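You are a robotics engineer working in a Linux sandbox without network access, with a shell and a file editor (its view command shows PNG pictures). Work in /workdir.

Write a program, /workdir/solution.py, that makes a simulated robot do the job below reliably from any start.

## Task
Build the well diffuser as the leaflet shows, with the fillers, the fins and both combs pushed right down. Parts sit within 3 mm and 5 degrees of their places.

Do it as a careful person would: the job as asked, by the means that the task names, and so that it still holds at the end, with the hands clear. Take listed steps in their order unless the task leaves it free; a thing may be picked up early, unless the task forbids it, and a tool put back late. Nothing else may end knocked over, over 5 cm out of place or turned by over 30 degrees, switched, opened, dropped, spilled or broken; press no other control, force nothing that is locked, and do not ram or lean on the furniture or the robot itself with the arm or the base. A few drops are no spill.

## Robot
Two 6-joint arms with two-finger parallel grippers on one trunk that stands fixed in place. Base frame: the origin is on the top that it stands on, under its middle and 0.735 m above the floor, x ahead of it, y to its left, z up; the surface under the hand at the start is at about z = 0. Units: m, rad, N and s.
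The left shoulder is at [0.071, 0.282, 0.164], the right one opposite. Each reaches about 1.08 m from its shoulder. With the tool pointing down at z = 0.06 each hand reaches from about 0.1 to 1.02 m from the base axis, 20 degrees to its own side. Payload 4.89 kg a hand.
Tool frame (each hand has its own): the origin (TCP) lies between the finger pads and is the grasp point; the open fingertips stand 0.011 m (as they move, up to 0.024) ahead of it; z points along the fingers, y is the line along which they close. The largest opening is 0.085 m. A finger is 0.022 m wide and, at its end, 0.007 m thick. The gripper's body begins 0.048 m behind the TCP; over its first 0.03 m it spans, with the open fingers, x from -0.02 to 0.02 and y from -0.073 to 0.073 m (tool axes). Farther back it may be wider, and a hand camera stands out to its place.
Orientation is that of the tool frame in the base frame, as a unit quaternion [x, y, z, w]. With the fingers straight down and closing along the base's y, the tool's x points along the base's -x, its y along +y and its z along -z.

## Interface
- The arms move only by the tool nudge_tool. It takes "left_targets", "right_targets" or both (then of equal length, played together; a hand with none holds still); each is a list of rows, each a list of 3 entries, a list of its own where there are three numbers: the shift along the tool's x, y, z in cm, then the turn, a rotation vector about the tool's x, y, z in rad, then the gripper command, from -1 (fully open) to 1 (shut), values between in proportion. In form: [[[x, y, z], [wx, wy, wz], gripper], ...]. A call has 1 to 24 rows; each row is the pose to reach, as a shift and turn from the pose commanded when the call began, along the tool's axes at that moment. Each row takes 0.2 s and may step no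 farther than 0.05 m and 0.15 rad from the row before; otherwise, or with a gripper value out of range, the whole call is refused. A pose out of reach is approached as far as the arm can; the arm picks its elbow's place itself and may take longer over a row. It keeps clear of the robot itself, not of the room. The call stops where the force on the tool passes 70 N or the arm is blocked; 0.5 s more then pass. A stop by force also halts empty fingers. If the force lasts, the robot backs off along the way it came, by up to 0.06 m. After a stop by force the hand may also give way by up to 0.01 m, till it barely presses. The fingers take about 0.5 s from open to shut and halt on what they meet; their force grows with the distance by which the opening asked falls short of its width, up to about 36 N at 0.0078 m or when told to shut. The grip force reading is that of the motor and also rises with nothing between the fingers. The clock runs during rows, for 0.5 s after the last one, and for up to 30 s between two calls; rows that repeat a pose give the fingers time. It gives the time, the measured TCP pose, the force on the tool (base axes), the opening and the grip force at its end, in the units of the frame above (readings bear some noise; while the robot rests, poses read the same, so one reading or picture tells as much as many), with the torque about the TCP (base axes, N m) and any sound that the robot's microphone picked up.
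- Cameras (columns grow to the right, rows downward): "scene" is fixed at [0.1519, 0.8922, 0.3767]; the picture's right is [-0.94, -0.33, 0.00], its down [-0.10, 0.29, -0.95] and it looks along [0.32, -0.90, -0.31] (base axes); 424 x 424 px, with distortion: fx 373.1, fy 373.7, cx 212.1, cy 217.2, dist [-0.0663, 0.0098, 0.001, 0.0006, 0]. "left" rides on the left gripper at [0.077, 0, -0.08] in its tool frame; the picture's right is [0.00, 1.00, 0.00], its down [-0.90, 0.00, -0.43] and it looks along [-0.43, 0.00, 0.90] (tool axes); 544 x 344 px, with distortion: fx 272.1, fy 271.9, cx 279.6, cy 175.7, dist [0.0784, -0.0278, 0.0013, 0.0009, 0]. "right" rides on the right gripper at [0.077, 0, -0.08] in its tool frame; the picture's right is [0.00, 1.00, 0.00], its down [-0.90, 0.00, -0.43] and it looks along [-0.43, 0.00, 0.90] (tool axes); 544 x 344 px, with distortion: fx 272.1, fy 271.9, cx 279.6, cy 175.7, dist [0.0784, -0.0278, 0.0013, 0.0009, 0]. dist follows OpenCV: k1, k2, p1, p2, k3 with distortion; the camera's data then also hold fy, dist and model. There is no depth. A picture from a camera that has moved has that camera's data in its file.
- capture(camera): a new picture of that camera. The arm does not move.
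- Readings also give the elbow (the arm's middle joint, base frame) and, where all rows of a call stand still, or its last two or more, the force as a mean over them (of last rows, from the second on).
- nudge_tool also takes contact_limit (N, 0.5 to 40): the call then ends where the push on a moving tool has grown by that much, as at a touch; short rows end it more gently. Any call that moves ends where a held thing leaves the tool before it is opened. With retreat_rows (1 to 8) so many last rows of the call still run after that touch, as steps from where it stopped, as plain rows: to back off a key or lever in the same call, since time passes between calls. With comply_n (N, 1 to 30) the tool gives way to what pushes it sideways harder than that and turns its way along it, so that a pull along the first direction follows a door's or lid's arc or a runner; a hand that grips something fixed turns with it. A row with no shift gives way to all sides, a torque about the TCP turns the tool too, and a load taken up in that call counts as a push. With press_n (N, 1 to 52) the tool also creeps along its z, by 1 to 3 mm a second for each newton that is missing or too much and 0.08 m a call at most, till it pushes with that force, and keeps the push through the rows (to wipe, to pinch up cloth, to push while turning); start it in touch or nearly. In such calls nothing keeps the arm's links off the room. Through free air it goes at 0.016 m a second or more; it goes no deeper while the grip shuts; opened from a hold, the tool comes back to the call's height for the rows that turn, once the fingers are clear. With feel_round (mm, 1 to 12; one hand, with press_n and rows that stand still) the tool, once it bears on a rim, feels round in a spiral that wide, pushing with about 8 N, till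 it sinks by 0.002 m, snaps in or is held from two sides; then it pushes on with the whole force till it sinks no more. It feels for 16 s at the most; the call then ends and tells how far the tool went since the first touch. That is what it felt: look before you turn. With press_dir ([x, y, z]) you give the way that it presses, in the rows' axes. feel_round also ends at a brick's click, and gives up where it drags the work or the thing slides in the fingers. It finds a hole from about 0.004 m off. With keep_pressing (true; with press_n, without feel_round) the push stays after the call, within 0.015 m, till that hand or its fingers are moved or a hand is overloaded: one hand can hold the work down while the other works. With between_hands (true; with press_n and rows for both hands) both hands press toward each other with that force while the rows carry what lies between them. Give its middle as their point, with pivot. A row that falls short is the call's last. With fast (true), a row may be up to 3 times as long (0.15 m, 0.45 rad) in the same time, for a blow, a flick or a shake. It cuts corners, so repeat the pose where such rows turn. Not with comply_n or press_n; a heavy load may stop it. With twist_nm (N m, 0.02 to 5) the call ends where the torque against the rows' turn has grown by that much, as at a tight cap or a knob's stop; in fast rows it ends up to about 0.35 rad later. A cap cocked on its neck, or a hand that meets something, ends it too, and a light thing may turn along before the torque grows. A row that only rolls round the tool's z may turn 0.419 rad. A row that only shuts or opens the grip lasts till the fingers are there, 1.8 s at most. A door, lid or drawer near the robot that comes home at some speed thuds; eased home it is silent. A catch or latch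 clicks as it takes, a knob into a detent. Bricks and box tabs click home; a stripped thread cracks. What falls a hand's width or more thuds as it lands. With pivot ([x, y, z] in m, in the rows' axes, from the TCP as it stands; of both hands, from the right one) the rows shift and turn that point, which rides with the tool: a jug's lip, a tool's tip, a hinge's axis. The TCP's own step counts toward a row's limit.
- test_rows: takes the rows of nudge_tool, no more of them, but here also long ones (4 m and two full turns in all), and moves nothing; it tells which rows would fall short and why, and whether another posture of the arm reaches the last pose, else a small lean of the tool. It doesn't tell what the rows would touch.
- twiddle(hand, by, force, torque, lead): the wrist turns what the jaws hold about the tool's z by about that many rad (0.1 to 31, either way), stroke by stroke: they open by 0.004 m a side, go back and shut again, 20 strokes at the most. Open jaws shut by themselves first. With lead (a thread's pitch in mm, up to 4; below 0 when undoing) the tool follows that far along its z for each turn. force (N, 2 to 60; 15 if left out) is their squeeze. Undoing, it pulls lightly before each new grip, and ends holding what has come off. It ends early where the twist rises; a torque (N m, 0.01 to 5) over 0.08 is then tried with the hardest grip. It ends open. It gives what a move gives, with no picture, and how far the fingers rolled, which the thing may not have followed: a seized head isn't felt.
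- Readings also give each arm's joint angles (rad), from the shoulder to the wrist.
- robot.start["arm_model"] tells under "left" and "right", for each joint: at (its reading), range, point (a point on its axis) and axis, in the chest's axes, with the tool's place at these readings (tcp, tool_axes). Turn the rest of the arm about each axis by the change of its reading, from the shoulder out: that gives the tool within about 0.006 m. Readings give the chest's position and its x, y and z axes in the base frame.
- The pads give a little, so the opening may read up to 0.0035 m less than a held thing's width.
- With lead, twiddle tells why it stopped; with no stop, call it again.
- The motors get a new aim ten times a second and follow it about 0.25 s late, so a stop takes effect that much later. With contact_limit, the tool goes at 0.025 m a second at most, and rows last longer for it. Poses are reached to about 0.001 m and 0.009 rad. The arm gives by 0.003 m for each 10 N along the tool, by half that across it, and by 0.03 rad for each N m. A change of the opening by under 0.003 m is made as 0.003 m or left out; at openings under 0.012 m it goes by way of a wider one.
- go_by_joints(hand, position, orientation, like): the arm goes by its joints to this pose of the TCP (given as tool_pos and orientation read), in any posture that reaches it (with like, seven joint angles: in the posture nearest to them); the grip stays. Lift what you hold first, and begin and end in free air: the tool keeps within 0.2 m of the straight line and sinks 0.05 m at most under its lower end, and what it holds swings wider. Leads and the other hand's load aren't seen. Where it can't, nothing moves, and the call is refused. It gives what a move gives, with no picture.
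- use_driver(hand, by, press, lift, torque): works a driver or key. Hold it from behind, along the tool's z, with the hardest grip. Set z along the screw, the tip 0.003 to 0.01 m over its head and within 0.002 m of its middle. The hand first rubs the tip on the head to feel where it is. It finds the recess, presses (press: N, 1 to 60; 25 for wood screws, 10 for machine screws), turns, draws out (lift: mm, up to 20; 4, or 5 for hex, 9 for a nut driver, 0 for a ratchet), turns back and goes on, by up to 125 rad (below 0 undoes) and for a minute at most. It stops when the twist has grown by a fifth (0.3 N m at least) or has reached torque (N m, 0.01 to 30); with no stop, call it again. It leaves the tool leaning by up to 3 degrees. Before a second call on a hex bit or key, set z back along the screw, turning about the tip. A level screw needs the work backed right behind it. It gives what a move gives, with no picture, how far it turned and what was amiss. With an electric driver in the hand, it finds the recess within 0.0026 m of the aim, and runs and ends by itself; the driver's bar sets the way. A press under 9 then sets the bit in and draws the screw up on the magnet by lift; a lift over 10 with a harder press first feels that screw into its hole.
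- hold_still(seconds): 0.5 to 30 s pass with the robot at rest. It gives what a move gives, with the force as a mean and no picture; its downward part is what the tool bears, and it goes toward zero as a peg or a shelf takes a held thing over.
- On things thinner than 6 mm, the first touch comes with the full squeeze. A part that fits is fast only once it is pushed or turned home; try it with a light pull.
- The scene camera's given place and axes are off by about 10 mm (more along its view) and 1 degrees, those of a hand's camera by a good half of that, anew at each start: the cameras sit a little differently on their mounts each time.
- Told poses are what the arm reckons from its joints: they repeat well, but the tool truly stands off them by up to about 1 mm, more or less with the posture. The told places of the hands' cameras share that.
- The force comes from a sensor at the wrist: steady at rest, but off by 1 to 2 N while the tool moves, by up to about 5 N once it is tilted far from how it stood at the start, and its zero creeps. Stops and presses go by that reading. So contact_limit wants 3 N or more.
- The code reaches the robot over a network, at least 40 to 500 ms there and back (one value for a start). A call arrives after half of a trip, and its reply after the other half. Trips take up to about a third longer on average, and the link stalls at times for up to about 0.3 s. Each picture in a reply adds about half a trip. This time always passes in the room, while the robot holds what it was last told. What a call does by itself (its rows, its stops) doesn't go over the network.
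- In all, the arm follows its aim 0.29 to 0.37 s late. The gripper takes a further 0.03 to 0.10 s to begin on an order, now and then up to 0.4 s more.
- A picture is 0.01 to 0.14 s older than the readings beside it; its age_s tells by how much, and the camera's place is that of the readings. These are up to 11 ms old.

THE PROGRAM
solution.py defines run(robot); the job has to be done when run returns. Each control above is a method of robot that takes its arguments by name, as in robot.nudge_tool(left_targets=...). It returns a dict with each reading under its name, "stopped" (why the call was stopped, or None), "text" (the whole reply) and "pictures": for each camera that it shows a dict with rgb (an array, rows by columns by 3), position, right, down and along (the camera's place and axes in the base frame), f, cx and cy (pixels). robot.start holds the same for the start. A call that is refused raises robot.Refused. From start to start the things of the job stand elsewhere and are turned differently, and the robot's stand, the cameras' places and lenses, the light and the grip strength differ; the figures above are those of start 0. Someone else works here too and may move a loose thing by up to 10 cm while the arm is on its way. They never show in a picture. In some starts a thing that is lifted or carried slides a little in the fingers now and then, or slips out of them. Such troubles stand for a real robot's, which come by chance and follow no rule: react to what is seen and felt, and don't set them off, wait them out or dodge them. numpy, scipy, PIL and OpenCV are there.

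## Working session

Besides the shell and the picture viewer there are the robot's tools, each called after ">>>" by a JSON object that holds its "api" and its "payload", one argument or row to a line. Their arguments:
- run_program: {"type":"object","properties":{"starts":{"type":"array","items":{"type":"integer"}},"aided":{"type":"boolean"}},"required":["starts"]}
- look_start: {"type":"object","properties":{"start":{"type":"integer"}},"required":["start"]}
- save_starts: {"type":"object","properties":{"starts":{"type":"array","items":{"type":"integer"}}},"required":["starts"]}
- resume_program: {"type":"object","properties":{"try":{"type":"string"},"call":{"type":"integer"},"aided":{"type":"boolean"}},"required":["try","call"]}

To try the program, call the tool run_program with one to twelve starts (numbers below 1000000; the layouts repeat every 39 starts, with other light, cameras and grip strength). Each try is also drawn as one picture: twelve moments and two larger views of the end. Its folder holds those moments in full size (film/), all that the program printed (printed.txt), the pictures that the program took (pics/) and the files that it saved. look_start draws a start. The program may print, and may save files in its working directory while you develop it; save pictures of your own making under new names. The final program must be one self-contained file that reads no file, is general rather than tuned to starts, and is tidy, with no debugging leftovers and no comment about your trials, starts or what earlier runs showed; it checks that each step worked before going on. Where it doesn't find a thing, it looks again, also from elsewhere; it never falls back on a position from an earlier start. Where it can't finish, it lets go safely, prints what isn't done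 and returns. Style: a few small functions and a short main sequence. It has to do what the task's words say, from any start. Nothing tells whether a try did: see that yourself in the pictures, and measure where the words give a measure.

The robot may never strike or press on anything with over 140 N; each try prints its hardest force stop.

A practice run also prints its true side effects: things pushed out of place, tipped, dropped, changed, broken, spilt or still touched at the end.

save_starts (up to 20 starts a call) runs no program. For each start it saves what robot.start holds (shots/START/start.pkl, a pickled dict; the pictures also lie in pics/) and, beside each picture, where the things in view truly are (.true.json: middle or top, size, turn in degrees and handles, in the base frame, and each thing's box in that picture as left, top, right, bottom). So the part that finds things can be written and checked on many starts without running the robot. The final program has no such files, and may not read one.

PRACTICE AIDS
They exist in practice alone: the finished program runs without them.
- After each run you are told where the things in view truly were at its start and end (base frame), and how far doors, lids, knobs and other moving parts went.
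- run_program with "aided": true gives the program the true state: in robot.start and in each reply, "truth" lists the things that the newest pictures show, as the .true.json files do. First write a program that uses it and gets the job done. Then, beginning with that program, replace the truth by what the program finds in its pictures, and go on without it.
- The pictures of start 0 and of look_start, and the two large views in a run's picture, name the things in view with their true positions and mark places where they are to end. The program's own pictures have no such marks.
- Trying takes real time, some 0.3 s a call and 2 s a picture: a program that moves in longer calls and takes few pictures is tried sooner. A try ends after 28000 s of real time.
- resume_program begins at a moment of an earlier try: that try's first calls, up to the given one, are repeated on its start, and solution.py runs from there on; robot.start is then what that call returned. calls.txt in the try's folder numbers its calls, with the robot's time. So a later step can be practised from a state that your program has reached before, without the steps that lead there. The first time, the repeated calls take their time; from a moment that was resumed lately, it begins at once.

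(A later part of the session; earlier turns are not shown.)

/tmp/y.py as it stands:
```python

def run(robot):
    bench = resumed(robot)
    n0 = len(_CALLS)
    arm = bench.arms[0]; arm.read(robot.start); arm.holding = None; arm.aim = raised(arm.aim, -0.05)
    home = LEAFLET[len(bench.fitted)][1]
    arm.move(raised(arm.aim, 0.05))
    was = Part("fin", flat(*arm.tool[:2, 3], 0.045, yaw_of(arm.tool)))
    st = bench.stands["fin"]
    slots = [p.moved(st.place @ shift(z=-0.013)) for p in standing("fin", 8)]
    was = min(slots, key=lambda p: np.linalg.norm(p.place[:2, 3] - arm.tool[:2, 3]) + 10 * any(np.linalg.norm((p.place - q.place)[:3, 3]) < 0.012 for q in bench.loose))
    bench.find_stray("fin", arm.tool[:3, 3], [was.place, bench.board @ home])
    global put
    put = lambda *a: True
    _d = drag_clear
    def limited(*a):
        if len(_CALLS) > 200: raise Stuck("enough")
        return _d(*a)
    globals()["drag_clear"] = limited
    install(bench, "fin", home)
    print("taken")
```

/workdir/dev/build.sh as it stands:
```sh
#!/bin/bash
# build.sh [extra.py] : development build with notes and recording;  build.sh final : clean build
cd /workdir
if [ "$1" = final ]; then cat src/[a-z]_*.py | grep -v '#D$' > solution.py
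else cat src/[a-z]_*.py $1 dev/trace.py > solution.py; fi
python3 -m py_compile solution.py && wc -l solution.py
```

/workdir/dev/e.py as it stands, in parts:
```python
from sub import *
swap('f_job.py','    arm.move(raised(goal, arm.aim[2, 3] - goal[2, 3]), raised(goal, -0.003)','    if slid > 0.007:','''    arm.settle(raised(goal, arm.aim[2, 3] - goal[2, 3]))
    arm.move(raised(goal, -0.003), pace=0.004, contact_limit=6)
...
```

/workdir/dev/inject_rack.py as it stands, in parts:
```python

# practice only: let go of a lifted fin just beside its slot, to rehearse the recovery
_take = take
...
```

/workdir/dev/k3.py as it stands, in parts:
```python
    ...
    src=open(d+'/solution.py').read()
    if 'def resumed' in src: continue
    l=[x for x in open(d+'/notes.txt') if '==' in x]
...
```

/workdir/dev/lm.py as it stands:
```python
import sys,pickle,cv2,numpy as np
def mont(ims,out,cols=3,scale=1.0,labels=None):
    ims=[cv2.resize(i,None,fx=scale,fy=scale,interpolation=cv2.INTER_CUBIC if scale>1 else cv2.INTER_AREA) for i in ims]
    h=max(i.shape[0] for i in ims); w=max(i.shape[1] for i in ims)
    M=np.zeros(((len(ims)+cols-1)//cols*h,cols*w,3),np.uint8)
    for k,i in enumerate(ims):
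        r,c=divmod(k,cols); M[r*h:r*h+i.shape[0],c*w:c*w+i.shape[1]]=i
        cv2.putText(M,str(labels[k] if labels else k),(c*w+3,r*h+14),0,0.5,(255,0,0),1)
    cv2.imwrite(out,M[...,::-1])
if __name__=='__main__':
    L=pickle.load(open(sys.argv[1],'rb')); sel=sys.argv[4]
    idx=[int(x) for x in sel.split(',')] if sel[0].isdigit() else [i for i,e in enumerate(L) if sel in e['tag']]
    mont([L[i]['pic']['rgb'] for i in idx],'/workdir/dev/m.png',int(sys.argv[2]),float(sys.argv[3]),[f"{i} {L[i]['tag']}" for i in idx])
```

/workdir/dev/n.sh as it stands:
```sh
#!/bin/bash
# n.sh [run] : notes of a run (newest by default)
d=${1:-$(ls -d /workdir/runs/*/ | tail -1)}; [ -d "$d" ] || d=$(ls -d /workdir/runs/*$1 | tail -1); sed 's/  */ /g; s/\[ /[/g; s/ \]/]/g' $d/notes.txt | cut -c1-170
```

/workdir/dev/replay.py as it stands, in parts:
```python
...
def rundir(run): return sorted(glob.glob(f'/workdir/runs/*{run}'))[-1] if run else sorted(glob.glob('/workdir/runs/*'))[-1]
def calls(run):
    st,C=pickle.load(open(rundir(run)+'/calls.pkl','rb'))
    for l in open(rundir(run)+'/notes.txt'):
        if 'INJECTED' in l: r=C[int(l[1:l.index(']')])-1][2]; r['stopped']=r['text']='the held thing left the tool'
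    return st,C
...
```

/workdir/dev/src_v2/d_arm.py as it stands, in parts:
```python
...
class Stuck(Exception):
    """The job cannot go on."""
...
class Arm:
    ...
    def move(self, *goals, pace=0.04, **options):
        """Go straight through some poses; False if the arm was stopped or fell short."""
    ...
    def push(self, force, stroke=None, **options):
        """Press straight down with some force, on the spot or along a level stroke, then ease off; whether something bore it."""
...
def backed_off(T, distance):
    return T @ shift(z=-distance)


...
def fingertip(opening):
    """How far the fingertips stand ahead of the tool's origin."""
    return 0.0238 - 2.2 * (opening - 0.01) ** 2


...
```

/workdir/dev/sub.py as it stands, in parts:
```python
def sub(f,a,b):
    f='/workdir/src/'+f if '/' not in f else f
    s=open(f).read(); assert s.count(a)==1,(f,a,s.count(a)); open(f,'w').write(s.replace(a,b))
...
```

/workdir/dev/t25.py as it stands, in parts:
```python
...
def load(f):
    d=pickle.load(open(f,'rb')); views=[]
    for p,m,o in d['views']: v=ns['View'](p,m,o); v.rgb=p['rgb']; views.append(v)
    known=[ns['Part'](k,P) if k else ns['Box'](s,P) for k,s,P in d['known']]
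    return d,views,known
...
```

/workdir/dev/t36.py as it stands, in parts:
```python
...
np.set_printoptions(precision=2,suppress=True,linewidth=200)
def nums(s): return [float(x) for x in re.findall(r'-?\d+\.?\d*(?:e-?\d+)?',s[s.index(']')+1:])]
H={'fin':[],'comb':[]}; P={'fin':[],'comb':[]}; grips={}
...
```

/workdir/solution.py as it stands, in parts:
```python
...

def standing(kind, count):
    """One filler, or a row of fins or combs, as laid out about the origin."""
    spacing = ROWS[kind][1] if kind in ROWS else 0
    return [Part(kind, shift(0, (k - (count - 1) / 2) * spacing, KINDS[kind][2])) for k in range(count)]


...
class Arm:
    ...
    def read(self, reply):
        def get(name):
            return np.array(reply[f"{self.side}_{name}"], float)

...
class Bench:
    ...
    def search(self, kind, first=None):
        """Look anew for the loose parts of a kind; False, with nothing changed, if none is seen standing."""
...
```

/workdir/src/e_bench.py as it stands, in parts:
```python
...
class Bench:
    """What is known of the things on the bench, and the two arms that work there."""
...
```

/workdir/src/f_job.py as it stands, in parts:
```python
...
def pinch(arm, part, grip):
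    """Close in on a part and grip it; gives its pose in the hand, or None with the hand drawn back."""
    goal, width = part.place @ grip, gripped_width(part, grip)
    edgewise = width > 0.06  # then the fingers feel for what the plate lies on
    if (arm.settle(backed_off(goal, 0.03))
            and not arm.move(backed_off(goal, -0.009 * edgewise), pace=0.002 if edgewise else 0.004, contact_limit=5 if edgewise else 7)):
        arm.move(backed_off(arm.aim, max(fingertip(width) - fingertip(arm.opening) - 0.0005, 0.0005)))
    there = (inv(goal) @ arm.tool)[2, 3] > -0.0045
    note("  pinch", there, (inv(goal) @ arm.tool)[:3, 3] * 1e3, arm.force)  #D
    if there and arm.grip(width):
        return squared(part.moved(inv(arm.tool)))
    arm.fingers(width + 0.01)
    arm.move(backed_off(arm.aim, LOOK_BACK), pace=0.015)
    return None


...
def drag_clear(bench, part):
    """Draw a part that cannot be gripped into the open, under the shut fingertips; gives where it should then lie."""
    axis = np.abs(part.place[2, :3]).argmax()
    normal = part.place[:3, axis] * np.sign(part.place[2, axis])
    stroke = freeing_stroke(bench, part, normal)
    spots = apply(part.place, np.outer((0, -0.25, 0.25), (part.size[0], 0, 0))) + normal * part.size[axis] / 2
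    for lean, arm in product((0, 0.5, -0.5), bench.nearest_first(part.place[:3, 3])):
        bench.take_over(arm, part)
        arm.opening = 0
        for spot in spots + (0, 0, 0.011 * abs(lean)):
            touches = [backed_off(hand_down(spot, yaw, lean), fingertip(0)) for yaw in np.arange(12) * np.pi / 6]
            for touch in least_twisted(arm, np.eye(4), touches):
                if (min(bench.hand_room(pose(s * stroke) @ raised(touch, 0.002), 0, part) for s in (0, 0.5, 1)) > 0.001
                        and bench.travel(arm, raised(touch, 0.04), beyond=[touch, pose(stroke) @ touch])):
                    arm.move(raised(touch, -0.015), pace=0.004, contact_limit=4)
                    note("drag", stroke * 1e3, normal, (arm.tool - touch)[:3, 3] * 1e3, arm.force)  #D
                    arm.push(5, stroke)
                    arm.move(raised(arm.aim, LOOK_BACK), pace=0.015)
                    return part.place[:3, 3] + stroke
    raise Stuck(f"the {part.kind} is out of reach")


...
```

```bash
cd /workdir/dev; cp final_v2.py ../solution.py; for s in 326 21 22 23 5 30; do echo "-- $s"; ./n.sh 085_start$s | grep "DROP\|\] stray \|drag\|ended\|meeting\|REFUSED" | sed 's/DROPPED \([a-z]*\).*/DROP \1/; s/stray \([0-9.]*\) \[[^ ]* [^ ]* \([^]]*\)\] \[[^ ]* \([^ ]*\) .*/S\1 z\2 r\3/; s/drag \(\[[^]]*\]\).*/drag \1/; s/NB meeting \([a-z]*\).*/meet/' | tr '\n' ';'; echo; done; python3 g.py 085 2>/dev/null | tail -8
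```

```text
-- 326
[61] DROP low;[87] S0.986 z0.031 r-1.;[101] meet;[115] meet;[346] DROP fin;[372] S0.85 z0.056 r0.392;[377] drag [-19.2 -34.1 -0.];[405] S0.812 z0.046 r-0.066;[565] DROP fin;[591] S0.878 z0.045 r-0.049;[689] DROP fin;[712] S0.866 z0.056 r0.406;[717] drag [-20.4 -35.1 -0.];[742] S0.795 z0.045 r-0.068;[764] S0.834 z0.046 r-0.066;[826] DROP fin;[849] S0.838 z0.046 r-0.;[906] DROP comb;[932] S0.92 z0.04 r0.001;
-- 21
[197] DROP fin;[223] S0.95 z0.045 r-0.062;[279] DROP fin;[305] S0.849 z0.046 r-0.052;[315] DROP fin;[341] S0.92 z0.045 r-0.038;[393] DROP fin;[419] S0.889 z0.056 r0.431;[424] drag [-8.4 -42.3 -0.];[452] S0.896 z0.045 r-0.066;[600] DROP fin;[626] S0.901 z0.056 r0.436;[631] drag [-8.6 -42.7 -0.];[659] S0.859 z0.045 r-0.065;[732] DROP fin;[756] S0.875 z0.046 r-0.004;[961] DROP comb;[987] S0.94 z0.039 r-0.;
-- 22
[210] DROP fin;[236] S0.933 z0.046 r0.052;[288] DROP fin;[314] S0.886 z0.046 r0.058;[456] DROP fin;[482] S0.837 z0.056 r-0.381;[487] drag [7.6 -37.3 -0.];[515] S0.889 z0.045 r0.064;[589] DROP fin;[616] S0.839 z0.057 r-0.394;[621] drag [7.8 -38.6 -0.];[649] S0.862 z0.046 r0.065;[756] DROP fin;[782] S0.961 z0.028 r1.;[798] meet;[930] DROP comb;[963] S0.842 z0.04 r0.002;
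-- 23
[324] DROP fin;[347] S0.929 z0.045 r0.062;[492] DROP fin;[515] S0.946 z0.045 r0.062;[569] DROP fin;[592] S0.868 z0.045 r0.046;[661] DROP comb;[687] S1.19 z0.016 r0.891;[694] drag [-74.8 50. 0.];[722] S1.04 z0.003 r1.;[741] meet;
-- 5
[121] DROP middling;[147] S1.23 z0.015 r1.;[164] meet;[209] DROP middling;[235] S1.21 z0.015 r1.;[253] meet;[326] DROP fin;[352] S0.923 z0.045 r0.045;[501] DROP fin;[524] S0.866 z0.045 r-0.065;[579] DROP fin;[602] S0.805 z0.056 r0.409;[607] drag [-5.8 -40.4 -0.];[632] S0.833 z0.045 r-0.066;[785] DROP fin;[808] S0.963 z0.028 r-1.;[823] meet;[889] DROP comb;[915] S0.942 z0.04 r0.006;[993] DROP comb;[994] move ended stopped in row 1 (right hand): the held thing left the tool; the commanded pose is now the measured one [0. 0. 0.];[1020] S0.99 z0.04 r0.002;
-- 30
[200] DROP fin;[226] S0.853 z0.046 r-0.005;[278] DROP fin;[304] S1.03 z0.028 r1.;[309] drag [-0. -90. 0.];[337] S1.09 z0.021 r0.845;[344] drag [83.1 -34.4 0.];[372] S1.06 z0.002 r-1.;[386] meet;[491] DROP fin;[517] S0.786 z0.056 r0.376;[542] S0.849 z0.057 r0.375;[547] drag [-5.6 -37. -0.];[575] S0.895 z0.045 r0.065;[728] DROP fin;[754] S0.862 z0.046 r-0.064;[807] DROP fin;[833] S0.828 z0.046 r-0.;
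     [785] DROPPED fin [0.465 0.446 0.109]
     [808] stray 0.963 [0.478 0.423 0.028] [ 0.007 -1. -0.001]
     [889] DROPPED comb [ 0.316 -0.339 0.107]
     [915] stray 0.942 [ 0.318 -0.336 0.04 ] [-0. 0.006 1. ]
     [993] DROPPED comb [ 0.377 -0.385 0.101]
     [994] TEXT stopped in row 1 (right hand): the held thing left the tool; the commanded pose is now the measured one
     [994] move ended stopped in row 1 (right hand): the held thing left the tool; the commanded pose is now the measured one [0. 0. 0.]
     [1020] stray 0.99 [ 0.316 -0.373 0.04 ] [0.001 0.002 1. ]
```

```bash
cd /workdir/dev; python3 - <<'E'
import glob,re,os,collections
rows=[]
for f in sorted(glob.glob('../runs/0[4-8]*/notes.txt')):
    d=os.path.dirname(f); src=open(d+'/solution.py').read()
    if 'practice only' in src or 'def resumed' in src: continue
    L=[re.sub(r'\s+',' ',l) for l in open(f)]
    for i,l in enumerate(L):
        if 'DROPPED' in l:
            kind=l.split('DROPPED ')[1].split(' [')[0].split()[-1]
            nxt=[]
            for m in L[i+1:]:
                if re.search(r'\] stray ',m): nxt.append(m)
                if '==' in m or 'drag' in m: break
            if not nxt: rows.append((kind,'none',d[8:])); continue
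            v=[[float(x) for x in re.findall(r'-?\d+\.?\d*(?:e-?\d+)?',m.split('stray')[1])] for m in nxt]
            v=max(v); z=v[3]; up=abs(v[6])
            h={'fin':(0.045,0.037),'comb':(0.04,0.032)}.get(kind)
            if h: c='in slot' if abs(z-h[0])<0.002 and up>0.98 else 'standing' if abs(z-h[1])<0.002 and up>0.98 else 'flat' if z<0.005 else 'other z%.3f up%.2f'%(z,up)
            else: c='on bench' if z<0.0255 and (up>0.99 or up<0.1) else 'other z%.3f up%.2f'%(z,up)
            rows.append((kind,c,d[8:]))
C=collections.Counter((k,c.split(' z')[0]) for k,c,_ in rows); print(sorted(C.items()), len(rows))
for r in rows:
    if r[1].startswith(('other','none')): print(r)
E
```

```text
[(('comb', 'flat'), 1), (('comb', 'in slot'), 5), (('comb', 'other'), 1), (('filler', 'on bench'), 18), (('filler', 'other'), 3), (('fin', 'flat'), 1), (('fin', 'in slot'), 19), (('fin', 'other'), 4), (('fin', 'standing'), 2)] 54
('filler', 'other z0.033 up0.14', '049_start104')
('filler', 'other z0.040 up0.66', '058_start117')
('fin', 'other z0.016 up0.00', '070_start152')
('fin', 'other z0.017 up0.04', '070_start155')
('filler', 'other z0.040 up0.58', '074_start179')
('fin', 'other z0.028 up0.01', '077_start188')
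('fin', 'other z0.023 up0.09', '077_start189')
('comb', 'other z0.012 up0.10', '080_start326')
```

```bash
cd /workdir/dev; sed 's/^_ROWS = .*/_ROWS = (14, 30)/; s/^_ODDS = .*/_ODDS = {0.029: 0.15, 0.004: 0.25, 0.006: 0.3}/; s/^_SEED = .*/_SEED = 33/' inject.py > inject_late.py; cat >> inject_late.py <<'E'
_look_round = Bench.look_round
def _capped(self, *a):
    if len(_CALLS) > 1300: raise Stuck("practice cap")
    return _look_round(self, *a)
Bench.look_round = _capped
E
./build.sh /workdir/dev/inject_late.py
```

```text
1811 solution.py
```

>>> {"api": "run_program", "payload": {
  "starts": [1,8,12,17,26,34]
}}

```text
start 1: the program ran to its end; ended at 2327 s after 1368 calls; force stops 2, the hardest at 70 N; side effects: none; picture: runs/086_start1/film.png
truly, at the start (base frame, m): grooved backboard middle [0.351, 0.08, 0.016], turned -79.0 degrees; low well filler middle [0.158, 0.006, 0.012], turned -37.0 degrees; low well filler middle [0.104, -0.106, 0.012], turned -120.0 degrees; middling well filler middle [0.188, -0.215, 0.018], turned -91.0 degrees; middling well filler middle [0.409, -0.137, 0.018], turned 81.0 degrees; high well filler middle [0.462, -0.214, 0.024], turned -74.0 degrees; plywood fin middle [0.331, 0.491, 0.045], turned -25.0 degrees; plywood fin middle [0.319, 0.466, 0.045], turned -25.0 degrees; plywood fin middle [0.308, 0.44, 0.045], turned -25.0 degrees; plywood fin middle [0.296, 0.415, 0.045], turned -25.0 degrees; plywood fin middle [0.284, 0.389, 0.045], turned -25.0 degrees; plywood fin middle [0.272, 0.364, 0.045], turned -25.0 degrees; plywood fin middle [0.26, 0.339, 0.045], turned -25.0 degrees; plywood fin middle [0.249, 0.313, 0.045], turned -25.0 degrees; walnut comb middle [0.387, -0.31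, 0.04], turned -10.0 degrees; walnut comb middle [0.381, -0.346, 0.04], turned -10.0 degrees
truly, at the end (base frame, m): grooved backboard middle [0.347, 0.08, 0.016], turned -79.0 degrees; low well filler middle [0.367, -0.021, 0.03], turned 101.0 degrees; low well filler middle [0.328, 0.179, 0.03], turned -79.0 degrees; middling well filler middle [0.341, 0.113, 0.036], turned -79.0 degrees; middling well filler middle [0.353, 0.046, 0.036], turned 101.0 degrees; high well filler middle [0.347, 0.079, 0.042], turned -79.0 degrees; plywood fin middle [0.324, 0.196, 0.045], turned -169.0 degrees; plywood fin middle [0.331, 0.163, 0.045], turned 11.0 degrees; plywood fin middle [0.337, 0.13, 0.045], turned 11.0 degrees; plywood fin middle [0.344, 0.096, 0.045], turned 11.0 degrees; plywood fin middle [0.35, 0.063, 0.045], turned 11.0 degrees; plywood fin middle [0.357, 0.029, 0.045], turned -169.0 degrees; plywood fin middle [0.363, -0.004, 0.045], turned -169.0 degrees; plywood fin middle [0.37, -0.037, 0.045], turned -169.0 degrees; walnut comb middle [0.4, 0.09, 0.05], turned 101.0 degrees; walnut comb middle [0.275, 0.064, 0.05], turned 101.0 degrees
Not finished: practice cap. Still to go in: comb

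start 8: the program ran to its end; ended at 1160 s after 899 calls; force stops 0; side effects: none; picture: runs/086_start8/film.png
truly, at the start (base frame, m): grooved backboard middle [0.296, 0.033, 0.016], turned 171.0 degrees; low well filler middle [0.131, -0.132, 0.012], turned 106.0 degrees; middling well filler middle [0.112, -0.287, 0.018], turned -102.0 degrees; middling well filler middle [0.406, -0.141, 0.018], turned 133.0 degrees; high well filler middle [0.402, -0.286, 0.024], turned -108.0 degrees; plywood fin middle [0.32, 0.413, 0.045], turned -14.0 degrees; plywood fin middle [0.314, 0.385, 0.045], turned -14.0 degrees; plywood fin middle [0.307, 0.358, 0.045], turned -14.0 degrees; plywood fin middle [0.3, 0.331, 0.045], turned -14.0 degrees; plywood fin middle [0.294, 0.304, 0.045], turned -14.0 degrees; plywood fin middle [0.287, 0.277, 0.045], turned -14.0 degrees; plywood fin middle [0.281, 0.249, 0.045], turned -14.0 degrees; plywood fin middle [0.274, 0.222, 0.045], turned -14.0 degrees; walnut comb middle [0.324, -0.378, 0.04], turned 3.0 degrees; walnut comb middle [0.325, -0.414, 0.04], turned 3.0 degrees; leaflet middle [0.594, 0.012, 0.133], turned -94.0 degrees
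truly, at the end (base frame, m): grooved backboard middle [0.296, 0.037, 0.016], turned 171.0 degrees; low well filler middle [0.396, 0.021, 0.03], turned 171.0 degrees; low well filler middle [0.195, 0.052, 0.03], turned -8.0 degrees; middling well filler middle [0.262, 0.042, 0.036], turned 171.0 degrees; middling well filler middle [0.329, 0.032, 0.036], turned 172.0 degrees; high well filler middle [0.296, 0.037, 0.042], turned -8.0 degrees; plywood fin middle [0.178, 0.055, 0.045], turned -99.0 degrees; plywood fin middle [0.212, 0.05, 0.045], turned -99.0 degrees; plywood fin middle [0.245, 0.045, 0.045], turned -99.0 degrees; plywood fin middle [0.279, 0.04, 0.045], turned -99.0 degrees; plywood fin middle [0.312, 0.035, 0.045], turned -99.0 degrees; plywood fin middle [0.346, 0.03, 0.045], turned -99.0 degrees; plywood fin middle [0.38, 0.025, 0.045], turned -99.0 degrees; plywood fin middle [0.413, 0.02, 0.045], turned -99.0 degrees; walnut comb middle [0.304, 0.09, 0.05], turned 172.0 degrees; walnut comb middle [0.287, -0.017, 0.05], turned 172.0 degrees

start 12: the program ran to its end; ended at 2130 s after 1363 calls; force stops 0; side effects: none; picture: runs/086_start12/film.png
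truly, at the start (base frame, m): grooved backboard middle [0.319, 0.018, 0.016], turned -170.0 degrees; low well filler middle [0.216, -0.146, 0.012], turned -85.0 degrees; low well filler middle [0.276, -0.206, 0.012], turned -76.0 degrees; middling well filler middle [0.213, -0.283, 0.018], turned -113.0 degrees; middling well filler middle [0.417, -0.126, 0.018], turned -77.0 degrees; high well filler middle [0.42, -0.242, 0.024], turned 72.0 degrees; plywood fin middle [0.344, 0.384, 0.045], turned 4.0 degrees; plywood fin middle [0.346, 0.357, 0.045], turned 4.0 degrees; plywood fin middle [0.348, 0.329, 0.045], turned 4.0 degrees; plywood fin middle [0.35, 0.301, 0.045], turned 4.0 degrees; plywood fin middle [0.352, 0.273, 0.045], turned 4.0 degrees; plywood fin middle [0.354, 0.245, 0.045], turned 4.0 degrees; plywood fin middle [0.356, 0.217, 0.045], turned 4.0 degrees; plywood fin middle [0.358, 0.189, 0.045], turned 4.0 degrees; walnut comb middle [0.412, -0.38, 0.04], turned -34.0 degrees; walnut comb middle [0.392, -0.41, 0.04], turned -34.0 degrees
truly, at the end (base frame, m): grooved backboard middle [0.324, 0.016, 0.016], turned -170.0 degrees; low well filler middle [0.223, -0.001, 0.03], turned 10.0 degrees; low well filler middle [0.424, 0.033, 0.03], turned -170.0 degrees; middling well filler middle [0.357, 0.021, 0.036], turned 9.0 degrees; middling well filler middle [0.29, 0.01, 0.036], turned 10.0 degrees; high well filler middle [0.324, 0.016, 0.042], turned -170.0 degrees; plywood fin middle [0.441, 0.036, 0.045], turned -80.0 degrees; plywood fin middle [0.408, 0.03, 0.045], turned -80.0 degrees; plywood fin middle [0.374, 0.025, 0.045], turned -80.0 degrees; plywood fin middle [0.341, 0.019, 0.045], turned -80.0 degrees; plywood fin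 middle [0.307, 0.013, 0.045], turned -80.0 degrees; plywood fin middle [0.273, 0.008, 0.045], turned -80.0 degrees; plywood fin middle [0.24, 0.002, 0.045], turned -80.0 degrees; plywood fin middle [0.207, -0.004, 0.045], turned -80.0 degrees; walnut comb middle [0.333, -0.037, 0.05], turned 10.0 degrees; walnut comb middle [0.315, 0.069, 0.05], turned 10.0 degrees

start 17: the program ran to its end; ended at 1151 s after 883 calls; force stops 1, the hardest at 70 N; side effects: none; picture: runs/086_start17/film.png
truly, at the start (base frame, m): grooved backboard middle [0.218, -0.068, 0.016], turned -150.0 degrees; low well filler middle [0.261, -0.237, 0.012], turned -85.0 degrees; low well filler middle [0.217, -0.34, 0.012], turned -105.0 degrees; middling well filler middle [0.411, -0.275, 0.018], turned -82.0 degrees; high well filler middle [0.371, -0.373, 0.024], turned 64.0 degrees; plywood fin middle [0.4, 0.353, 0.045], turned -15.0 degrees; plywood fin middle [0.393, 0.325, 0.045], turned -15.0 degrees; plywood fin middle [0.386, 0.298, 0.045], turned -15.0 degrees; plywood fin middle [0.379, 0.271, 0.045], turned -15.0 degrees; plywood fin middle [0.372, 0.244, 0.045], turned -15.0 degrees; plywood fin middle [0.365, 0.217, 0.045], turned -15.0 degrees; plywood fin middle [0.357, 0.19, 0.045], turned -15.0 degrees; plywood fin middle [0.35, 0.163, 0.045], turned -15.0 degrees; walnut comb middle [0.343, -0.478, 0.04], turned -2.0 degrees; walnut comb middle [0.341, -0.514, 0.04], turned -2.0 degrees; leaflet middle [0.587, 0.014, 0.133], turned -87.0 degrees
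truly, at the end (base frame, m): grooved backboard middle [0.215, -0.064, 0.016], turned -149.0 degrees; low well filler middle [0.128, -0.117, 0.03], turned 31.0 degrees; low well filler middle [0.303, -0.012, 0.03], turned 31.0 degrees; middling well filler middle [0.186, -0.082, 0.036], turned -149.0 degrees; middling well filler middle [0.244, -0.047, 0.036], turned 31.0 degrees; high well filler middle [0.215, -0.064, 0.042], turned -149.0 degrees; plywood fin middle [0.317, -0.003, 0.045], turned 121.0 degrees; plywood fin middle [0.288, -0.02, 0.045], turned -59.0 degrees; plywood fin middle [0.259, -0.038, 0.045], turned -59.0 degrees; plywood fin middle [0.23, -0.055, 0.045], turned -59.0 degrees; plywood fin middle [0.201, -0.073, 0.045], turned -59.0 degrees; plywood fin middle [0.172, -0.09, 0.045], turned -59.0 degrees; plywood fin middle [0.143, -0.108, 0.045], turned -59.0 degrees; plywood fin middle [0.113, -0.125, 0.045], turned -59.0 degrees; walnut comb middle [0.243, -0.11, 0.05], turned 31.0 degrees; walnut comb middle [0.188, -0.018, 0.05], turned 31.0 degrees

start 26: the program ran to its end; ended at 1556 s after 1042 calls; force stops 0; side effects: none; picture: runs/086_start26/film.png
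truly, at the start (base frame, m): grooved backboard middle [0.226, -0.005, 0.016], turned 4.0 degrees; low well filler middle [-0.002, -0.143, 0.012], turned -79.0 degrees; middling well filler middle [0.1, -0.276, 0.018], turned -110.0 degrees; middling well filler middle [0.348, -0.157, 0.018], turned 6.0 degrees; plywood fin middle [0.287, 0.45, 0.045], turned 14.0 degrees; plywood fin middle [0.294, 0.423, 0.045], turned 14.0 degrees; plywood fin middle [0.301, 0.396, 0.045], turned 14.0 degrees; plywood fin middle [0.308, 0.369, 0.045], turned 14.0 degrees; plywood fin middle [0.315, 0.342, 0.045], turned 14.0 degrees; plywood fin middle [0.321, 0.314, 0.045], turned 14.0 degrees; plywood fin middle [0.328, 0.287, 0.045], turned 14.0 degrees; plywood fin middle [0.335, 0.26, 0.045], turned 14.0 degrees; walnut comb middle [0.328, -0.346, 0.04], turned -7.0 degrees; walnut comb middle [0.324, -0.382, 0.04], turned -7.0 degrees; leaflet middle [0.517, 0.004, 0.133], turned -96.0 degrees; slotted fin holder middle [0.311, 0.355, 0.013], turned -76.0 degrees
truly, at the end (base frame, m): grooved backboard middle [0.226, -0.005, 0.016], turned 3.0 degrees; low well filler middle [0.124, -0.012, 0.03], turned 4.0 degrees; low well filler middle [0.328, 0.001, 0.03], turned 3.0 degrees; middling well filler middle [0.26, -0.004, 0.036], turned 3.0 degrees; middling well filler middle [0.192, -0.008, 0.036], turned 3.0 degrees; high well filler middle [0.226, -0.006, 0.042], turned 3.0 degrees; plywood fin middle [0.345, 0.002, 0.045], turned 93.0 degrees; plywood fin middle [0.311, 0.0, 0.045], turned 93.0 degrees; plywood fin middle [0.277, -0.002, 0.045], turned 93.0 degrees; plywood fin middle [0.243, -0.004, 0.045], turned -87.0 degrees; plywood fin middle [0.209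, -0.006, 0.045], turned 93.0 degrees; plywood fin middle [0.175, -0.008, 0.045], turned -87.0 degrees; plywood fin middle [0.141, -0.01, 0.045], turned -87.0 degrees; plywood fin middle [0.107, -0.012, 0.045], turned -87.0 degrees; walnut comb middle [0.229, -0.059, 0.05], turned -177.0 degrees; walnut comb middle [0.223, 0.049, 0.05], turned -177.0 degrees

start 34: the program ran to its end; ended at 1454 s after 942 calls; force stops 0; side effects: none; picture: runs/086_start34/film.png
truly, at the start (base frame, m): grooved backboard middle [0.309, 0.103, 0.016], turned 0.0 degrees; low well filler middle [0.225, -0.036, 0.012], turned 124.0 degrees; low well filler middle [0.216, -0.116, 0.012], turned -102.0 degrees; middling well filler middle [0.312, -0.224, 0.018], turned -92.0 degrees; middling well filler middle [0.377, -0.117, 0.018], turned -75.0 degrees; high well filler middle [0.44, -0.219, 0.024], turned -107.0 degrees; plywood fin middle [0.371, 0.46, 0.045], turned -25.0 degrees; plywood fin middle [0.359, 0.435, 0.045], turned -25.0 degrees; plywood fin middle [0.347, 0.409, 0.045], turned -25.0 degrees; plywood fin middle [0.335, 0.384, 0.045], turned -25.0 degrees; plywood fin middle [0.323, 0.359, 0.045], turned -25.0 degrees; plywood fin middle [0.311, 0.333, 0.045], turned -25.0 degrees; plywood fin middle [0.3, 0.308, 0.045], turned -25.0 degrees; plywood fin middle [0.288, 0.282, 0.045], turned -25.0 degrees; walnut comb middle [0.294, -0.306, 0.04], turned -15.0 degrees; walnut comb middle [0.285, -0.34, 0.04], turned -15.0 degrees
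truly, at the end (base frame, m): grooved backboard middle [0.306, 0.104, 0.016], turned 0.0 degrees; low well filler middle [0.204, 0.104, 0.03], turned 0.0 degrees; low well filler middle [0.407, 0.104, 0.03], turned 0.0 degrees; middling well filler middle [0.339, 0.104, 0.036], turned 0.0 degrees; middling well filler middle [0.271, 0.104, 0.036], turned 0.0 degrees; high well filler middle [0.305, 0.104, 0.042], turned 0.0 degrees; plywood fin middle [0.424, 0.104, 0.045], turned -90.0 degrees; plywood fin middle [0.39, 0.104, 0.045], turned -90.0 degrees; plywood fin middle [0.356, 0.104, 0.045], turned -90.0 degrees; plywood fin middle [0.322, 0.104, 0.045], turned 90.0 degrees; plywood fin middle [0.288, 0.105, 0.045], turned -90.0 degrees; plywood fin middle [0.254, 0.105, 0.045], turned -90.0 degrees; plywood fin middle [0.22, 0.105, 0.045], turned -90.0 degrees; plywood fin middle [0.186, 0.105, 0.045], turned -90.0 degrees; walnut comb middle [0.305, 0.05, 0.05], turned 180.0 degrees; walnut comb middle [0.305, 0.158, 0.05], turned 0.0 degrees
```

```bash
cd /workdir/dev; cp final_v2.py ../solution.py; for s in 1 8 12 17 26 34; do echo "-- $s"; ./n.sh 086_start$s | grep "DROP\|\] stray \|drag\|ended\|meeting\|REFUSED" | sed 's/DROPPED \([a-z]*\).*/DROP \1/; s/stray \([0-9.]*\) \[[^ ]* [^ ]* \([^]]*\)\] \[[^ ]* \([^ ]*\) .*/S\1 z\2 r\3/; s/drag \(\[[^]]*\]\).*/drag \1/; s/NB meeting \([a-z]*\).*/meet/; s/move ended.*/ended/' | tr '\n' ';'; echo; done
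```

```text
-- 1
[62] DROP low;[91] S1.24 z0.015 r1.;[108] meet;[117] meet;[284] DROP fin;[310] S0.895 z0.047 r0.984;[325] meet;[484] DROP fin;[510] S0.867 z0.084 r1.;[524] meet;[686] DROP fin;[712] S0.784 z0.041 r0.797;[737] S0.756 z0.041 r0.796;[762] S0.75 z0.041 r0.808;[787] S0.77 z0.041 r0.799;[812] S0.83 z0.042 r0.803;[837] S0.709 z0.04 r0.801;[844] drag [-17.6 88.3 0.];[872] S1.03 z0.013 r0.934;[878] drag [-88.3 17.6 0.];[906] S1.01 z0.012 r0.943;[912] drag [74.8 50. 0.];[940] S1.05 z0.012 r0.953;[945] drag [74.8 50. 0.];[973] S1.09 z0.011 r0.96;[978] drag [74.8 50. 0.];[1006] S1.08 z0.002 r1.;[1011] drag [63.6 63.6 0.];[1039] S1.04 z0.002 r1.;[1057] meet;[1128] DROP fin;[1154] S1.04 z0.012 r0.954;[1160] drag [74.8 50. 0.];[1188] S1.06 z0.002 r-1.;[1193] drag [63.6 63.6 0.];[1221] S0.996 z0.002 r-1.;[1231] ended;[1237] meet;[1364] DROP comb;
-- 8
[65] DROP low;[95] S0.954 z0.045 r0.012;[129] DROP low;[159] S0.971 z0.03 r0.033;[786] DROP comb;[812] S1.02 z0.032 r-0.;[837] S1.03 z0.032 r-0.;
-- 12
[221] DROP fin;[247] S0.992 z0.051 r0.981;[259] meet;[323] DROP fin;[349] S0.85 z0.04 r-0.819;[356] drag [0. 90. 0.];[384] S0.766 z0.039 r-0.843;[409] S0.855 z0.04 r-0.84;[416] drag [0. 90. 0.];[444] S0.781 z0.039 r-0.841;[469] S0.879 z0.039 r-0.839;[476] drag [0. 90. 0.];[504] S0.82 z0.039 r-0.844;[522] meet;[533] ended;[724] DROP fin;[750] S0.861 z0.045 r-0.698;[757] drag [-0. -90. 0.];[789] S0.616 z0.044 r-0.734;[818] S0.906 z0.045 r-0.697;[825] drag [-0. -90. 0.];[857] S0.886 z0.048 r-0.755;[870] drag [-17.6 -88.3 0.];[898] S1.07 z0.041 r-0.831;[911] meet;[1023] DROP fin;[1049] S0.983 z0.014 r0.933;[1056] drag [17.6 88.3 0.];[1084] S1.1 z0.012 r0.949;[1091] drag [17.6 88.3 0.];[1116] S1.1 z0.011 r0.963;[1123] drag [17.6 88.3 0.];[1148] S1.12 z0.008 r0.983;[1155] drag [17.6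 88.3 0.];[1180] S1.08 z0.002 r1.;[1193] meet;
-- 17
[172] DROP middling;[198] S0.965 z0.05 r0.007;[236] DROP high;[262] S0.908 z0.056 r0.017;[303] DROP fin;[329] S0.935 z0.045 r-0.005;[650] DROP fin;[676] S1.07 z0.014 r-0.934;[683] drag [-50. 74.8 0.];[711] S1.13 z0.002 r-1.;[718] ended;[726] meet;
-- 26
[274] DROP fin;[300] S0.906 z0.002 r-1.;[324] S1.05 z0.002 r-1.;[342] meet;[451] DROP fin;[477] S0.907 z0.002 r1.;[502] S1.07 z0.002 r1.;[547] meet;[764] DROP fin;[790] S1.09 z0.014 r-0.978;[804] meet;[869] DROP comb;[895] S0.769 z0.032 r-0.;[920] S0.975 z0.032 r0.;
-- 34
[135] DROP middling;[165] S0.938 z0.036 r0.01;[347] DROP fin;[373] S0.915 z0.068 r1.;[380] drag [-0. -90. 0.];[408] S1.08 z0.068 r1.;[443] S1.07 z0.068 r1.;[458] meet;[524] DROP fin;[550] S0.828 z0.071 r-0.905;[562] meet;[712] DROP fin;[738] S1 z0.002 r1.;[760] S1.12 z0.002 r1.;[773] meet;
```

```bash
cd /workdir/dev; export OMP_NUM_THREADS=1; python3 - <<'E'
from replay import *
for run in ('086_start1','086_start17','086_start12'):
    st,C=pickle.load(open(rundir(run)+'/calls.pkl','rb'))
    for i,(n,kw,r) in enumerate(C,1):
        if isinstance(r,dict) and n=='nudge_tool' and r['stopped'] and 'contact_limit' not in kw and 'left the tool' not in str(r['stopped']):
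            s=list(kw)[0][:-8]
            print(run,i,len(kw[s+'_targets']),{k:v for k,v in kw.items() if 'targets' not in k},str(r['stopped'])[:230])
            for j in range(i-4,i+1):
                n2,k2,r2=C[j]
                if n2=='nudge_tool': print('   ',j+1,len(k2[s+'_targets']) if s+'_targets' in k2 else '-',np.round(k2.get(s+'_targets',[[0,0,0]])[-1][0],1),round(k2.get(s+'_targets',[[0,0,0]])[-1][2],2),r2[s+'_tool_pos'],r2[s+'_ft_force'],r2[s+'_grip_width'])
    del C
E
./n.sh 086_start17 | sed -n '/^\[71[0-9]\]/p;/^\[72[0-9]\]/p' | grep -v 'stray?' | cut -c1-170;  ./n.sh 086_start1 | sed -n '/^\[122[0-9]\]/p;/^\[123[0-9]\]/p' | grep -v 'stray?' | cut -c1-170; ./n.sh 086_start12 | sed -n '/^\[5[123][0-9]\]/p' | grep -v 'stray?' | cut -c1-170
```

```text
086_start1 913 22 {'press_n': 5, 'press_dir': [-3.999979999778376e-06, 0.00199999000005, 0.9999980000100002]} stopped in row 19 (left hand): the force on the tool passed its limit at 70 N (the readings are from after the stop); the commanded pose is now the measured one
    911 23 [ 57.3 -15.   34.2] 1.0 [0.3029, 0.2354, 0.0778] [-0.8, -0.5, 0.6] 0.0
    912 14 [0.  0.  5.5] 1.0 [0.3038, 0.2353, 0.0403] [0.4, -0.5, 2.5] 0.0
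    913 22 [-7.5  5.  -0. ] 1.0 [0.3503, 0.2668, 0.034] [0.4, -0.6, 0.0] 0.0
    914 1 [-0.   0.   0.1] 1.0 [0.3504, 0.2665, 0.0341] [0.3, -0.9, 2.4] 0.0
086_start1 1231 1 {} stopped in row 1 (left hand): the force on the tool passed its limit at 70 N (the readings are from after the stop); the commanded pose is now the measured one
    1228 1 [-0.  0.  0.] -0.98 [0.3462, 0.2871, 0.0468] [-0.4, -0.9, 0.9] 0.0849
    1229 20 [-0.   0.   3.9] -0.98 [0.3462, 0.2862, 0.0134] [0.6, -0.9, 1.8] 0.0812
    1230 1 [-0.   0.  -0.3] -0.98 [0.3463, 0.2862, 0.0129] [-0.2, -1.1, 0.5] 0.0844
    1231 1 [-0.  0.  0.] 1.0 [0.3465, 0.2858, 0.0151] [-0.7, -1.2, 2.9] 0.0741
    1232 3 [ 0.  -0.  -2.5] 1.0 [0.3458, 0.2861, 0.0403] [-0.5, -0.5, -0.4] 0.0741
086_start17 718 1 {} stopped in row 1 (left hand): the force on the tool passed its limit at 70 N (the readings are from after the stop); the commanded pose is now the measured one
    715 6 [-0.  0.  6.] -0.98 [0.2475, 0.1648, 0.0473] [-0.2, -0.4, 0.0] 0.0843
    716 20 [-0.   0.   3.9] -0.98 [0.2479, 0.1646, 0.0112] [-0.2, -1.2, 0.9] 0.0843
    717 1 [-0.   0.  -0.3] -0.98 [0.2481, 0.1648, 0.0128] [-0.5, -0.8, -0.8] 0.0843
    718 1 [-0.  0.  0.] 1.0 [0.2481, 0.1645, 0.0152] [0.4, -0.5, 0.1] 0.0741
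    719 3 [-0.   0.  -2.5] 1.0 [0.2477, 0.1647, 0.0401] [0.1, -1.0, -0.8] 0.0741
[711] board 0.842 outline 1 [0.382 -0.451] -1.77
[711] cuts [0.02, 0.85]
[711] stray 1.13 [0.272 0.14 0.002] [0. -1. -0.]
[712] == fin left at [0.272 0.14 0.002] grip [0. -1. 0.] [0.034 -0.015 -0.]
[717] pinch True [-0.4 0.2 4.1] [-0.5 -0.8 -0.8]
[718] move ended stopped in row 1 (left hand): the force on the tool passed its limit at 70 N (the readings are from after the stop); the commanded pose is now the measur
[718] gripped 0.0741
[726] NB meeting left [0. -0. 1.] [-0.014 0. 0.041]
[727] cuts [0.4, 0.4]
[1221] board 0.829 outline 3 [-0.023 0.106] -0.0478
[1221] cuts [1.17, 0.02]
[1221] stray 0.996 [0.379 0.296 0.002] [0. -1. 0.]
[1222] == fin left at [0.379 0.296 0.002] grip [-0. -1. 0.] [-0.034 -0.015 0.]
[1230] pinch True [-0.2 0.1 3.7] [-0.2 -1.1 0.5]
[1231] move ended stopped in row 1 (left hand): the force on the tool passed its limit at 70 N (the readings are from after the stop); the commanded pose is now the measu
[1231] gripped 0.0741
[1237] NB meeting left [0. -0. 1.] [0.016 -0. 0.041]
[1238] cuts [0.4, 0.4]
[513] pinch True [0.7 0.5 9.2] [3. 0.7 2.8]
[514] gripped 0.0743
[522] NB meeting left [-0. -0. 1.] [-0.016 0. 0.041]
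[523] cuts [0.4, 0.4]
[528] pinch True [0.5 -0.1 1.] [-0.8 0.3 -1.1]
[529] gripped 0.004
[533] move ended True [0. -0. -0.]
[539] board 0.877 outline 2 [4.5 -0.7] -9.49
```

```bash
cd /workdir/dev; export OMP_NUM_THREADS=1; cat > t51.py <<'E'
from replay import *
import re
for d in sorted(glob.glob('/workdir/runs/08[5-9]_*'))+sorted(glob.glob('/workdir/runs/07[567]_*')):
    if not os.path.exists(d+'/notes.txt'): continue
    ids=[int(m.group(1)) for m in re.finditer(r'\[(\d+)\] gripped 0\.0[67]',open(d+'/notes.txt').read())]
    if not ids: continue
    st,C=pickle.load(open(d+'/calls.pkl','rb'))
    for i in ids:
        s=list(C[i-1][1])[0][:-8]
        print(d[14:],i,' | '.join('z%.1f w%.1f f%.1f%s'%(r[s+'_tool_pos'][2]*1e3,r[s+'_grip_width']*1e3,r[s+'_ft_force'][2],' STOP' if r['stopped'] else '') for _,_,r in C[i-3:i]))
    del C
E
python3 t51.py
```

```text
085_start22 790 z37.4 w84.4 f1.7 STOP | z39.4 w83.9 f-0.5 | z41.1 w74.1 f6.0
085_start23 735 z16.9 w74.5 f2.6 STOP | z18.6 w74.5 f0.9 | z20.2 w64.1 f4.3
085_start30 381 z11.8 w84.4 f1.1 STOP | z13.8 w84.4 f-0.8 | z15.7 w74.3 f6.0
085_start5 815 z37.3 w84.2 f0.9 STOP | z39.7 w84.2 f-0.3 | z41.2 w74.1 f6.4
086_start1 317 z88.4 w84.4 f0.6 | z50.1 w84.4 f0.3 | z50.5 w74.1 f0.3
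086_start1 516 z128.1 w83.9 f1.0 | z89.1 w83.9 f1.2 | z89.5 w73.6 f1.0
086_start1 1049 z11.2 w84.4 f3.0 STOP | z13.2 w84.4 f0.1 | z15.3 w74.1 f7.4
086_start1 1231 z13.4 w81.2 f1.8 STOP | z12.9 w84.4 f0.5 | z15.1 w74.1 f2.9 STOP
086_start12 254 z60.0 w84.8 f1.6 STOP | z61.8 w84.0 f-0.9 | z65.0 w73.9 f6.5
086_start12 514 z76.8 w84.0 f2.6 | z44.9 w84.0 f2.8 | z45.3 w74.3 f6.2
086_start12 905 z65.7 w84.0 f-0.6 | z32.4 w84.0 f-0.4 | z33.1 w73.9 f0.1
086_start12 1188 z11.1 w84.8 f1.1 STOP | z13.0 w84.8 f0.1 | z15.5 w73.9 f5.8
086_start17 718 z11.2 w84.3 f0.9 STOP | z12.8 w84.3 f-0.8 | z15.2 w74.1 f0.1 STOP
086_start26 337 z13.6 w84.0 f1.1 STOP | z15.9 w84.0 f-0.3 | z17.3 w74.0 f4.2
086_start26 538 z13.0 w84.4 f0.9 STOP | z15.3 w84.4 f-0.3 | z17.2 w74.0 f6.6
086_start26 797 z63.4 w84.4 f0.2 | z25.8 w84.4 f-0.4 | z27.1 w74.0 f5.7
086_start34 450 z112.8 w83.9 f0.3 | z73.3 w83.9 f0.4 | z73.6 w74.1 f0.2
086_start34 556 z112.7 w83.9 f0.7 | z78.0 w83.9 f0.2 | z78.4 w74.1 f2.4
086_start34 767 z11.5 w84.4 f0.9 STOP | z13.4 w83.9 f-0.3 | z15.7 w74.1 f6.0
075_start12 511 z11.3 w84.4 f1.9 STOP | z13.4 w84.0 f-0.4 | z15.3 w74.3 f7.1
075_start12 752 z37.0 w84.4 f2.2 STOP | z39.0 w84.4 f0.0 | z41.0 w73.9 f6.2
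075_start19 917 z287.1 w85.2 f0.6 | z259.4 w85.2 f0.9 | z259.6 w64.1 f0.9
075_start30 960 z15.1 w74.3 f1.6 STOP | z17.0 w74.3 f0.0 | z18.2 w64.0 f3.3
076_start136 523 z11.2 w84.5 f1.8 STOP | z13.2 w84.5 f0.2 | z15.3 w73.9 f5.1
076_start136 917 z14.8 w74.9 f1.3 STOP | z16.6 w74.9 f0.1 | z18.1 w64.0 f3.1
076_start97 882 z48.3 w84.7 f0.3 | z10.8 w84.7 f3.2 | z15.1 w73.9 f15.0
076_start97 1294 z14.5 w74.9 f0.6 STOP | z16.6 w74.9 f-0.8 | z17.8 w64.1 f4.7
077_start188 476 z37.4 w84.5 f2.6 STOP | z39.5 w84.0 f0.4 | z41.2 w73.9 f6.6
077_start189 529 z62.7 w84.8 f1.0 | z23.7 w84.8 f1.0 | z24.0 w73.9 f1.1
```

```bash
cd /workdir/dev; export OMP_NUM_THREADS=1; python3 - <<'E'
from sub import *
sub('f_job.py','arm.move(backed_off(arm.aim, max(fingertip(width) - fingertip(arm.opening) - 0.0005, 0.0005)))','arm.move(backed_off(arm.aim, fingertip(width) - fingertip(arm.opening) + 0.0004))')
sub('f_job.py','arm.push(5, stroke)','arm.push(5, stroke, contact_limit=25)')
E
python3 resume.py 081_start326 265 /tmp/y.py
```

```text
1798 solution.py
```

>>> {"api": "resume_program", "payload": {
  "try": "081_start326",
  "call": 265
}}

```text
start 326: the program ran to its end; ended at 483 s after 68 calls; force stops 0; side effects: well fin7 is still touched; picture: runs/087_start326/film.png
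truly, at the start (base frame, m): grooved backboard middle [0.426, 0.036, 0.016], turned -92.0 degrees; low well filler middle [0.188, -0.039, 0.012], turned -89.0 degrees; low well filler middle [0.279, -0.16, 0.012], turned -139.0 degrees; middling well filler middle [0.467, -0.17, 0.018], turned -105.0 degrees; high well filler middle [0.431, -0.258, 0.024], turned -121.0 degrees; plywood fin middle [0.473, 0.404, 0.045], turned -30.0 degrees; plywood fin middle [0.459, 0.379, 0.045], turned -30.0 degrees; plywood fin middle [0.445, 0.355, 0.045], turned -30.0 degrees; plywood fin middle [0.431, 0.331, 0.045], turned -30.0 degrees; plywood fin middle [0.417, 0.306, 0.045], turned -30.0 degrees; plywood fin middle [0.404, 0.282, 0.045], turned -30.0 degrees; plywood fin middle [0.39, 0.258, 0.045], turned -30.0 degrees; plywood fin middle [0.376, 0.234, 0.045], turned -30.0 degrees; walnut comb middle [0.38, -0.382, 0.04], turned -17.0 degrees; walnut comb middle [0.369, -0.416, 0.04], turned -17.0 degrees; leaflet middle [0.659, -0.023, 0.133], turned -95.0 degrees
truly, at the end (base frame, m): grooved backboard middle [0.425, 0.036, 0.016], turned -93.0 degrees; low well filler middle [0.429, 0.137, 0.03], turned -93.0 degrees; low well filler middle [0.421, -0.066, 0.03], turned -92.0 degrees; middling well filler middle [0.427, 0.07, 0.036], turned -93.0 degrees; middling well filler middle [0.423, 0.002, 0.036], turned -93.0 degrees; high well filler middle [0.425, 0.035, 0.042], turned -93.0 degrees; plywood fin middle [0.473, 0.403, 0.045], turned -30.0 degrees; plywood fin middle [0.459, 0.379, 0.045], turned -30.0 degrees; plywood fin middle [0.445, 0.355, 0.045], turned -30.0 degrees; plywood fin middle [0.431, 0.33, 0.045], turned -30.0 degrees; plywood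 fin middle [0.417, 0.306, 0.045], turned -30.0 degrees; plywood fin middle [0.403, 0.281, 0.045], turned -30.0 degrees; plywood fin middle [0.389, 0.255, 0.07], turned -30.0 degrees; slotted fin holder middle [0.424, 0.318, 0.013], turned -120.0 degrees; leaflet middle [0.659, -0.023, 0.133], turned -95.0 degrees; maple sample middle [0.339, -0.744, 0.008], turned -102.0 degrees
taken
```

```bash
cd /workdir/dev; cp final_v2.py ../solution.py; ./n.sh | grep -v "stray?\|cuts\|board" | cut -c1-170 | head -20; python3 - <<'E'
from replay import *
st,C=pickle.load(open(rundir(None)+'/calls.pkl','rb'))
for n,kw,r in C:
    if 'press_n' in kw: print(r['text'][:600] if isinstance(r,dict) else r)
E
```

```text
[26] stray 0.912 [0.396 0.268 0.056] [-0.002 0.364 0.931]
[31] drag [-17.9 -31.6 -0.] [0.18 0.317 0.931] [0.6 -0.145 0.895] [0. -0.2 0.6]
[33] push 2.7 -> [0.7 2.4 2.9] [0. -0.1 0.]
[59] stray 0.828 [0.389 0.256 0.046] [0. -0.067 0.998]
[61] == fin left at [0.389 0.256 0.046] grip [0. -0. 1.] [0.016 -0. 0.041]
[65] pinch True [0.3 -1.1 0.4] [0. 0.5 0.4]
[66] gripped 0.004
time: 412.7
left_tool_pos: [0.3853, 0.2487, 0.1058]
left_orientation: [-0.001, 1.0, 0.003, -0.002]
left_ft_force: [0.6, 2.4, 2.7]
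left_torque: [-0.03, 0.02, 0.04]
left_grip_width: 0.0
left_grasp_force: 33.5
left_joint angles: [0.115, -0.166, 0.0, 2.379, 2.21, 1.574, 0.117]
left_elbow: [-0.0109, 0.421, 0.5831]
right_tool_pos: [0.3118, -0.8278, 0.4191]
right_orientation: [0.605, 0.796, -0.001, -0.002]
right_ft_force: [-0.2, 0.2, 0.4]
right_torque: [-0.02, -0.02, 0.0]
right_grip_width: 0.0395
right_grasp_force: 0.0
right_joint angles: [-1.299, -0.058, 0.0, 1.44, 1.382, 1.574, 0.0]
right_elbow: [0
```

```bash
cd /workdir/dev; sed -i 's/> 1300/> 1500/' inject_late.py; ./build.sh /workdir/dev/inject_late.py
```

```text
1811 solution.py
```

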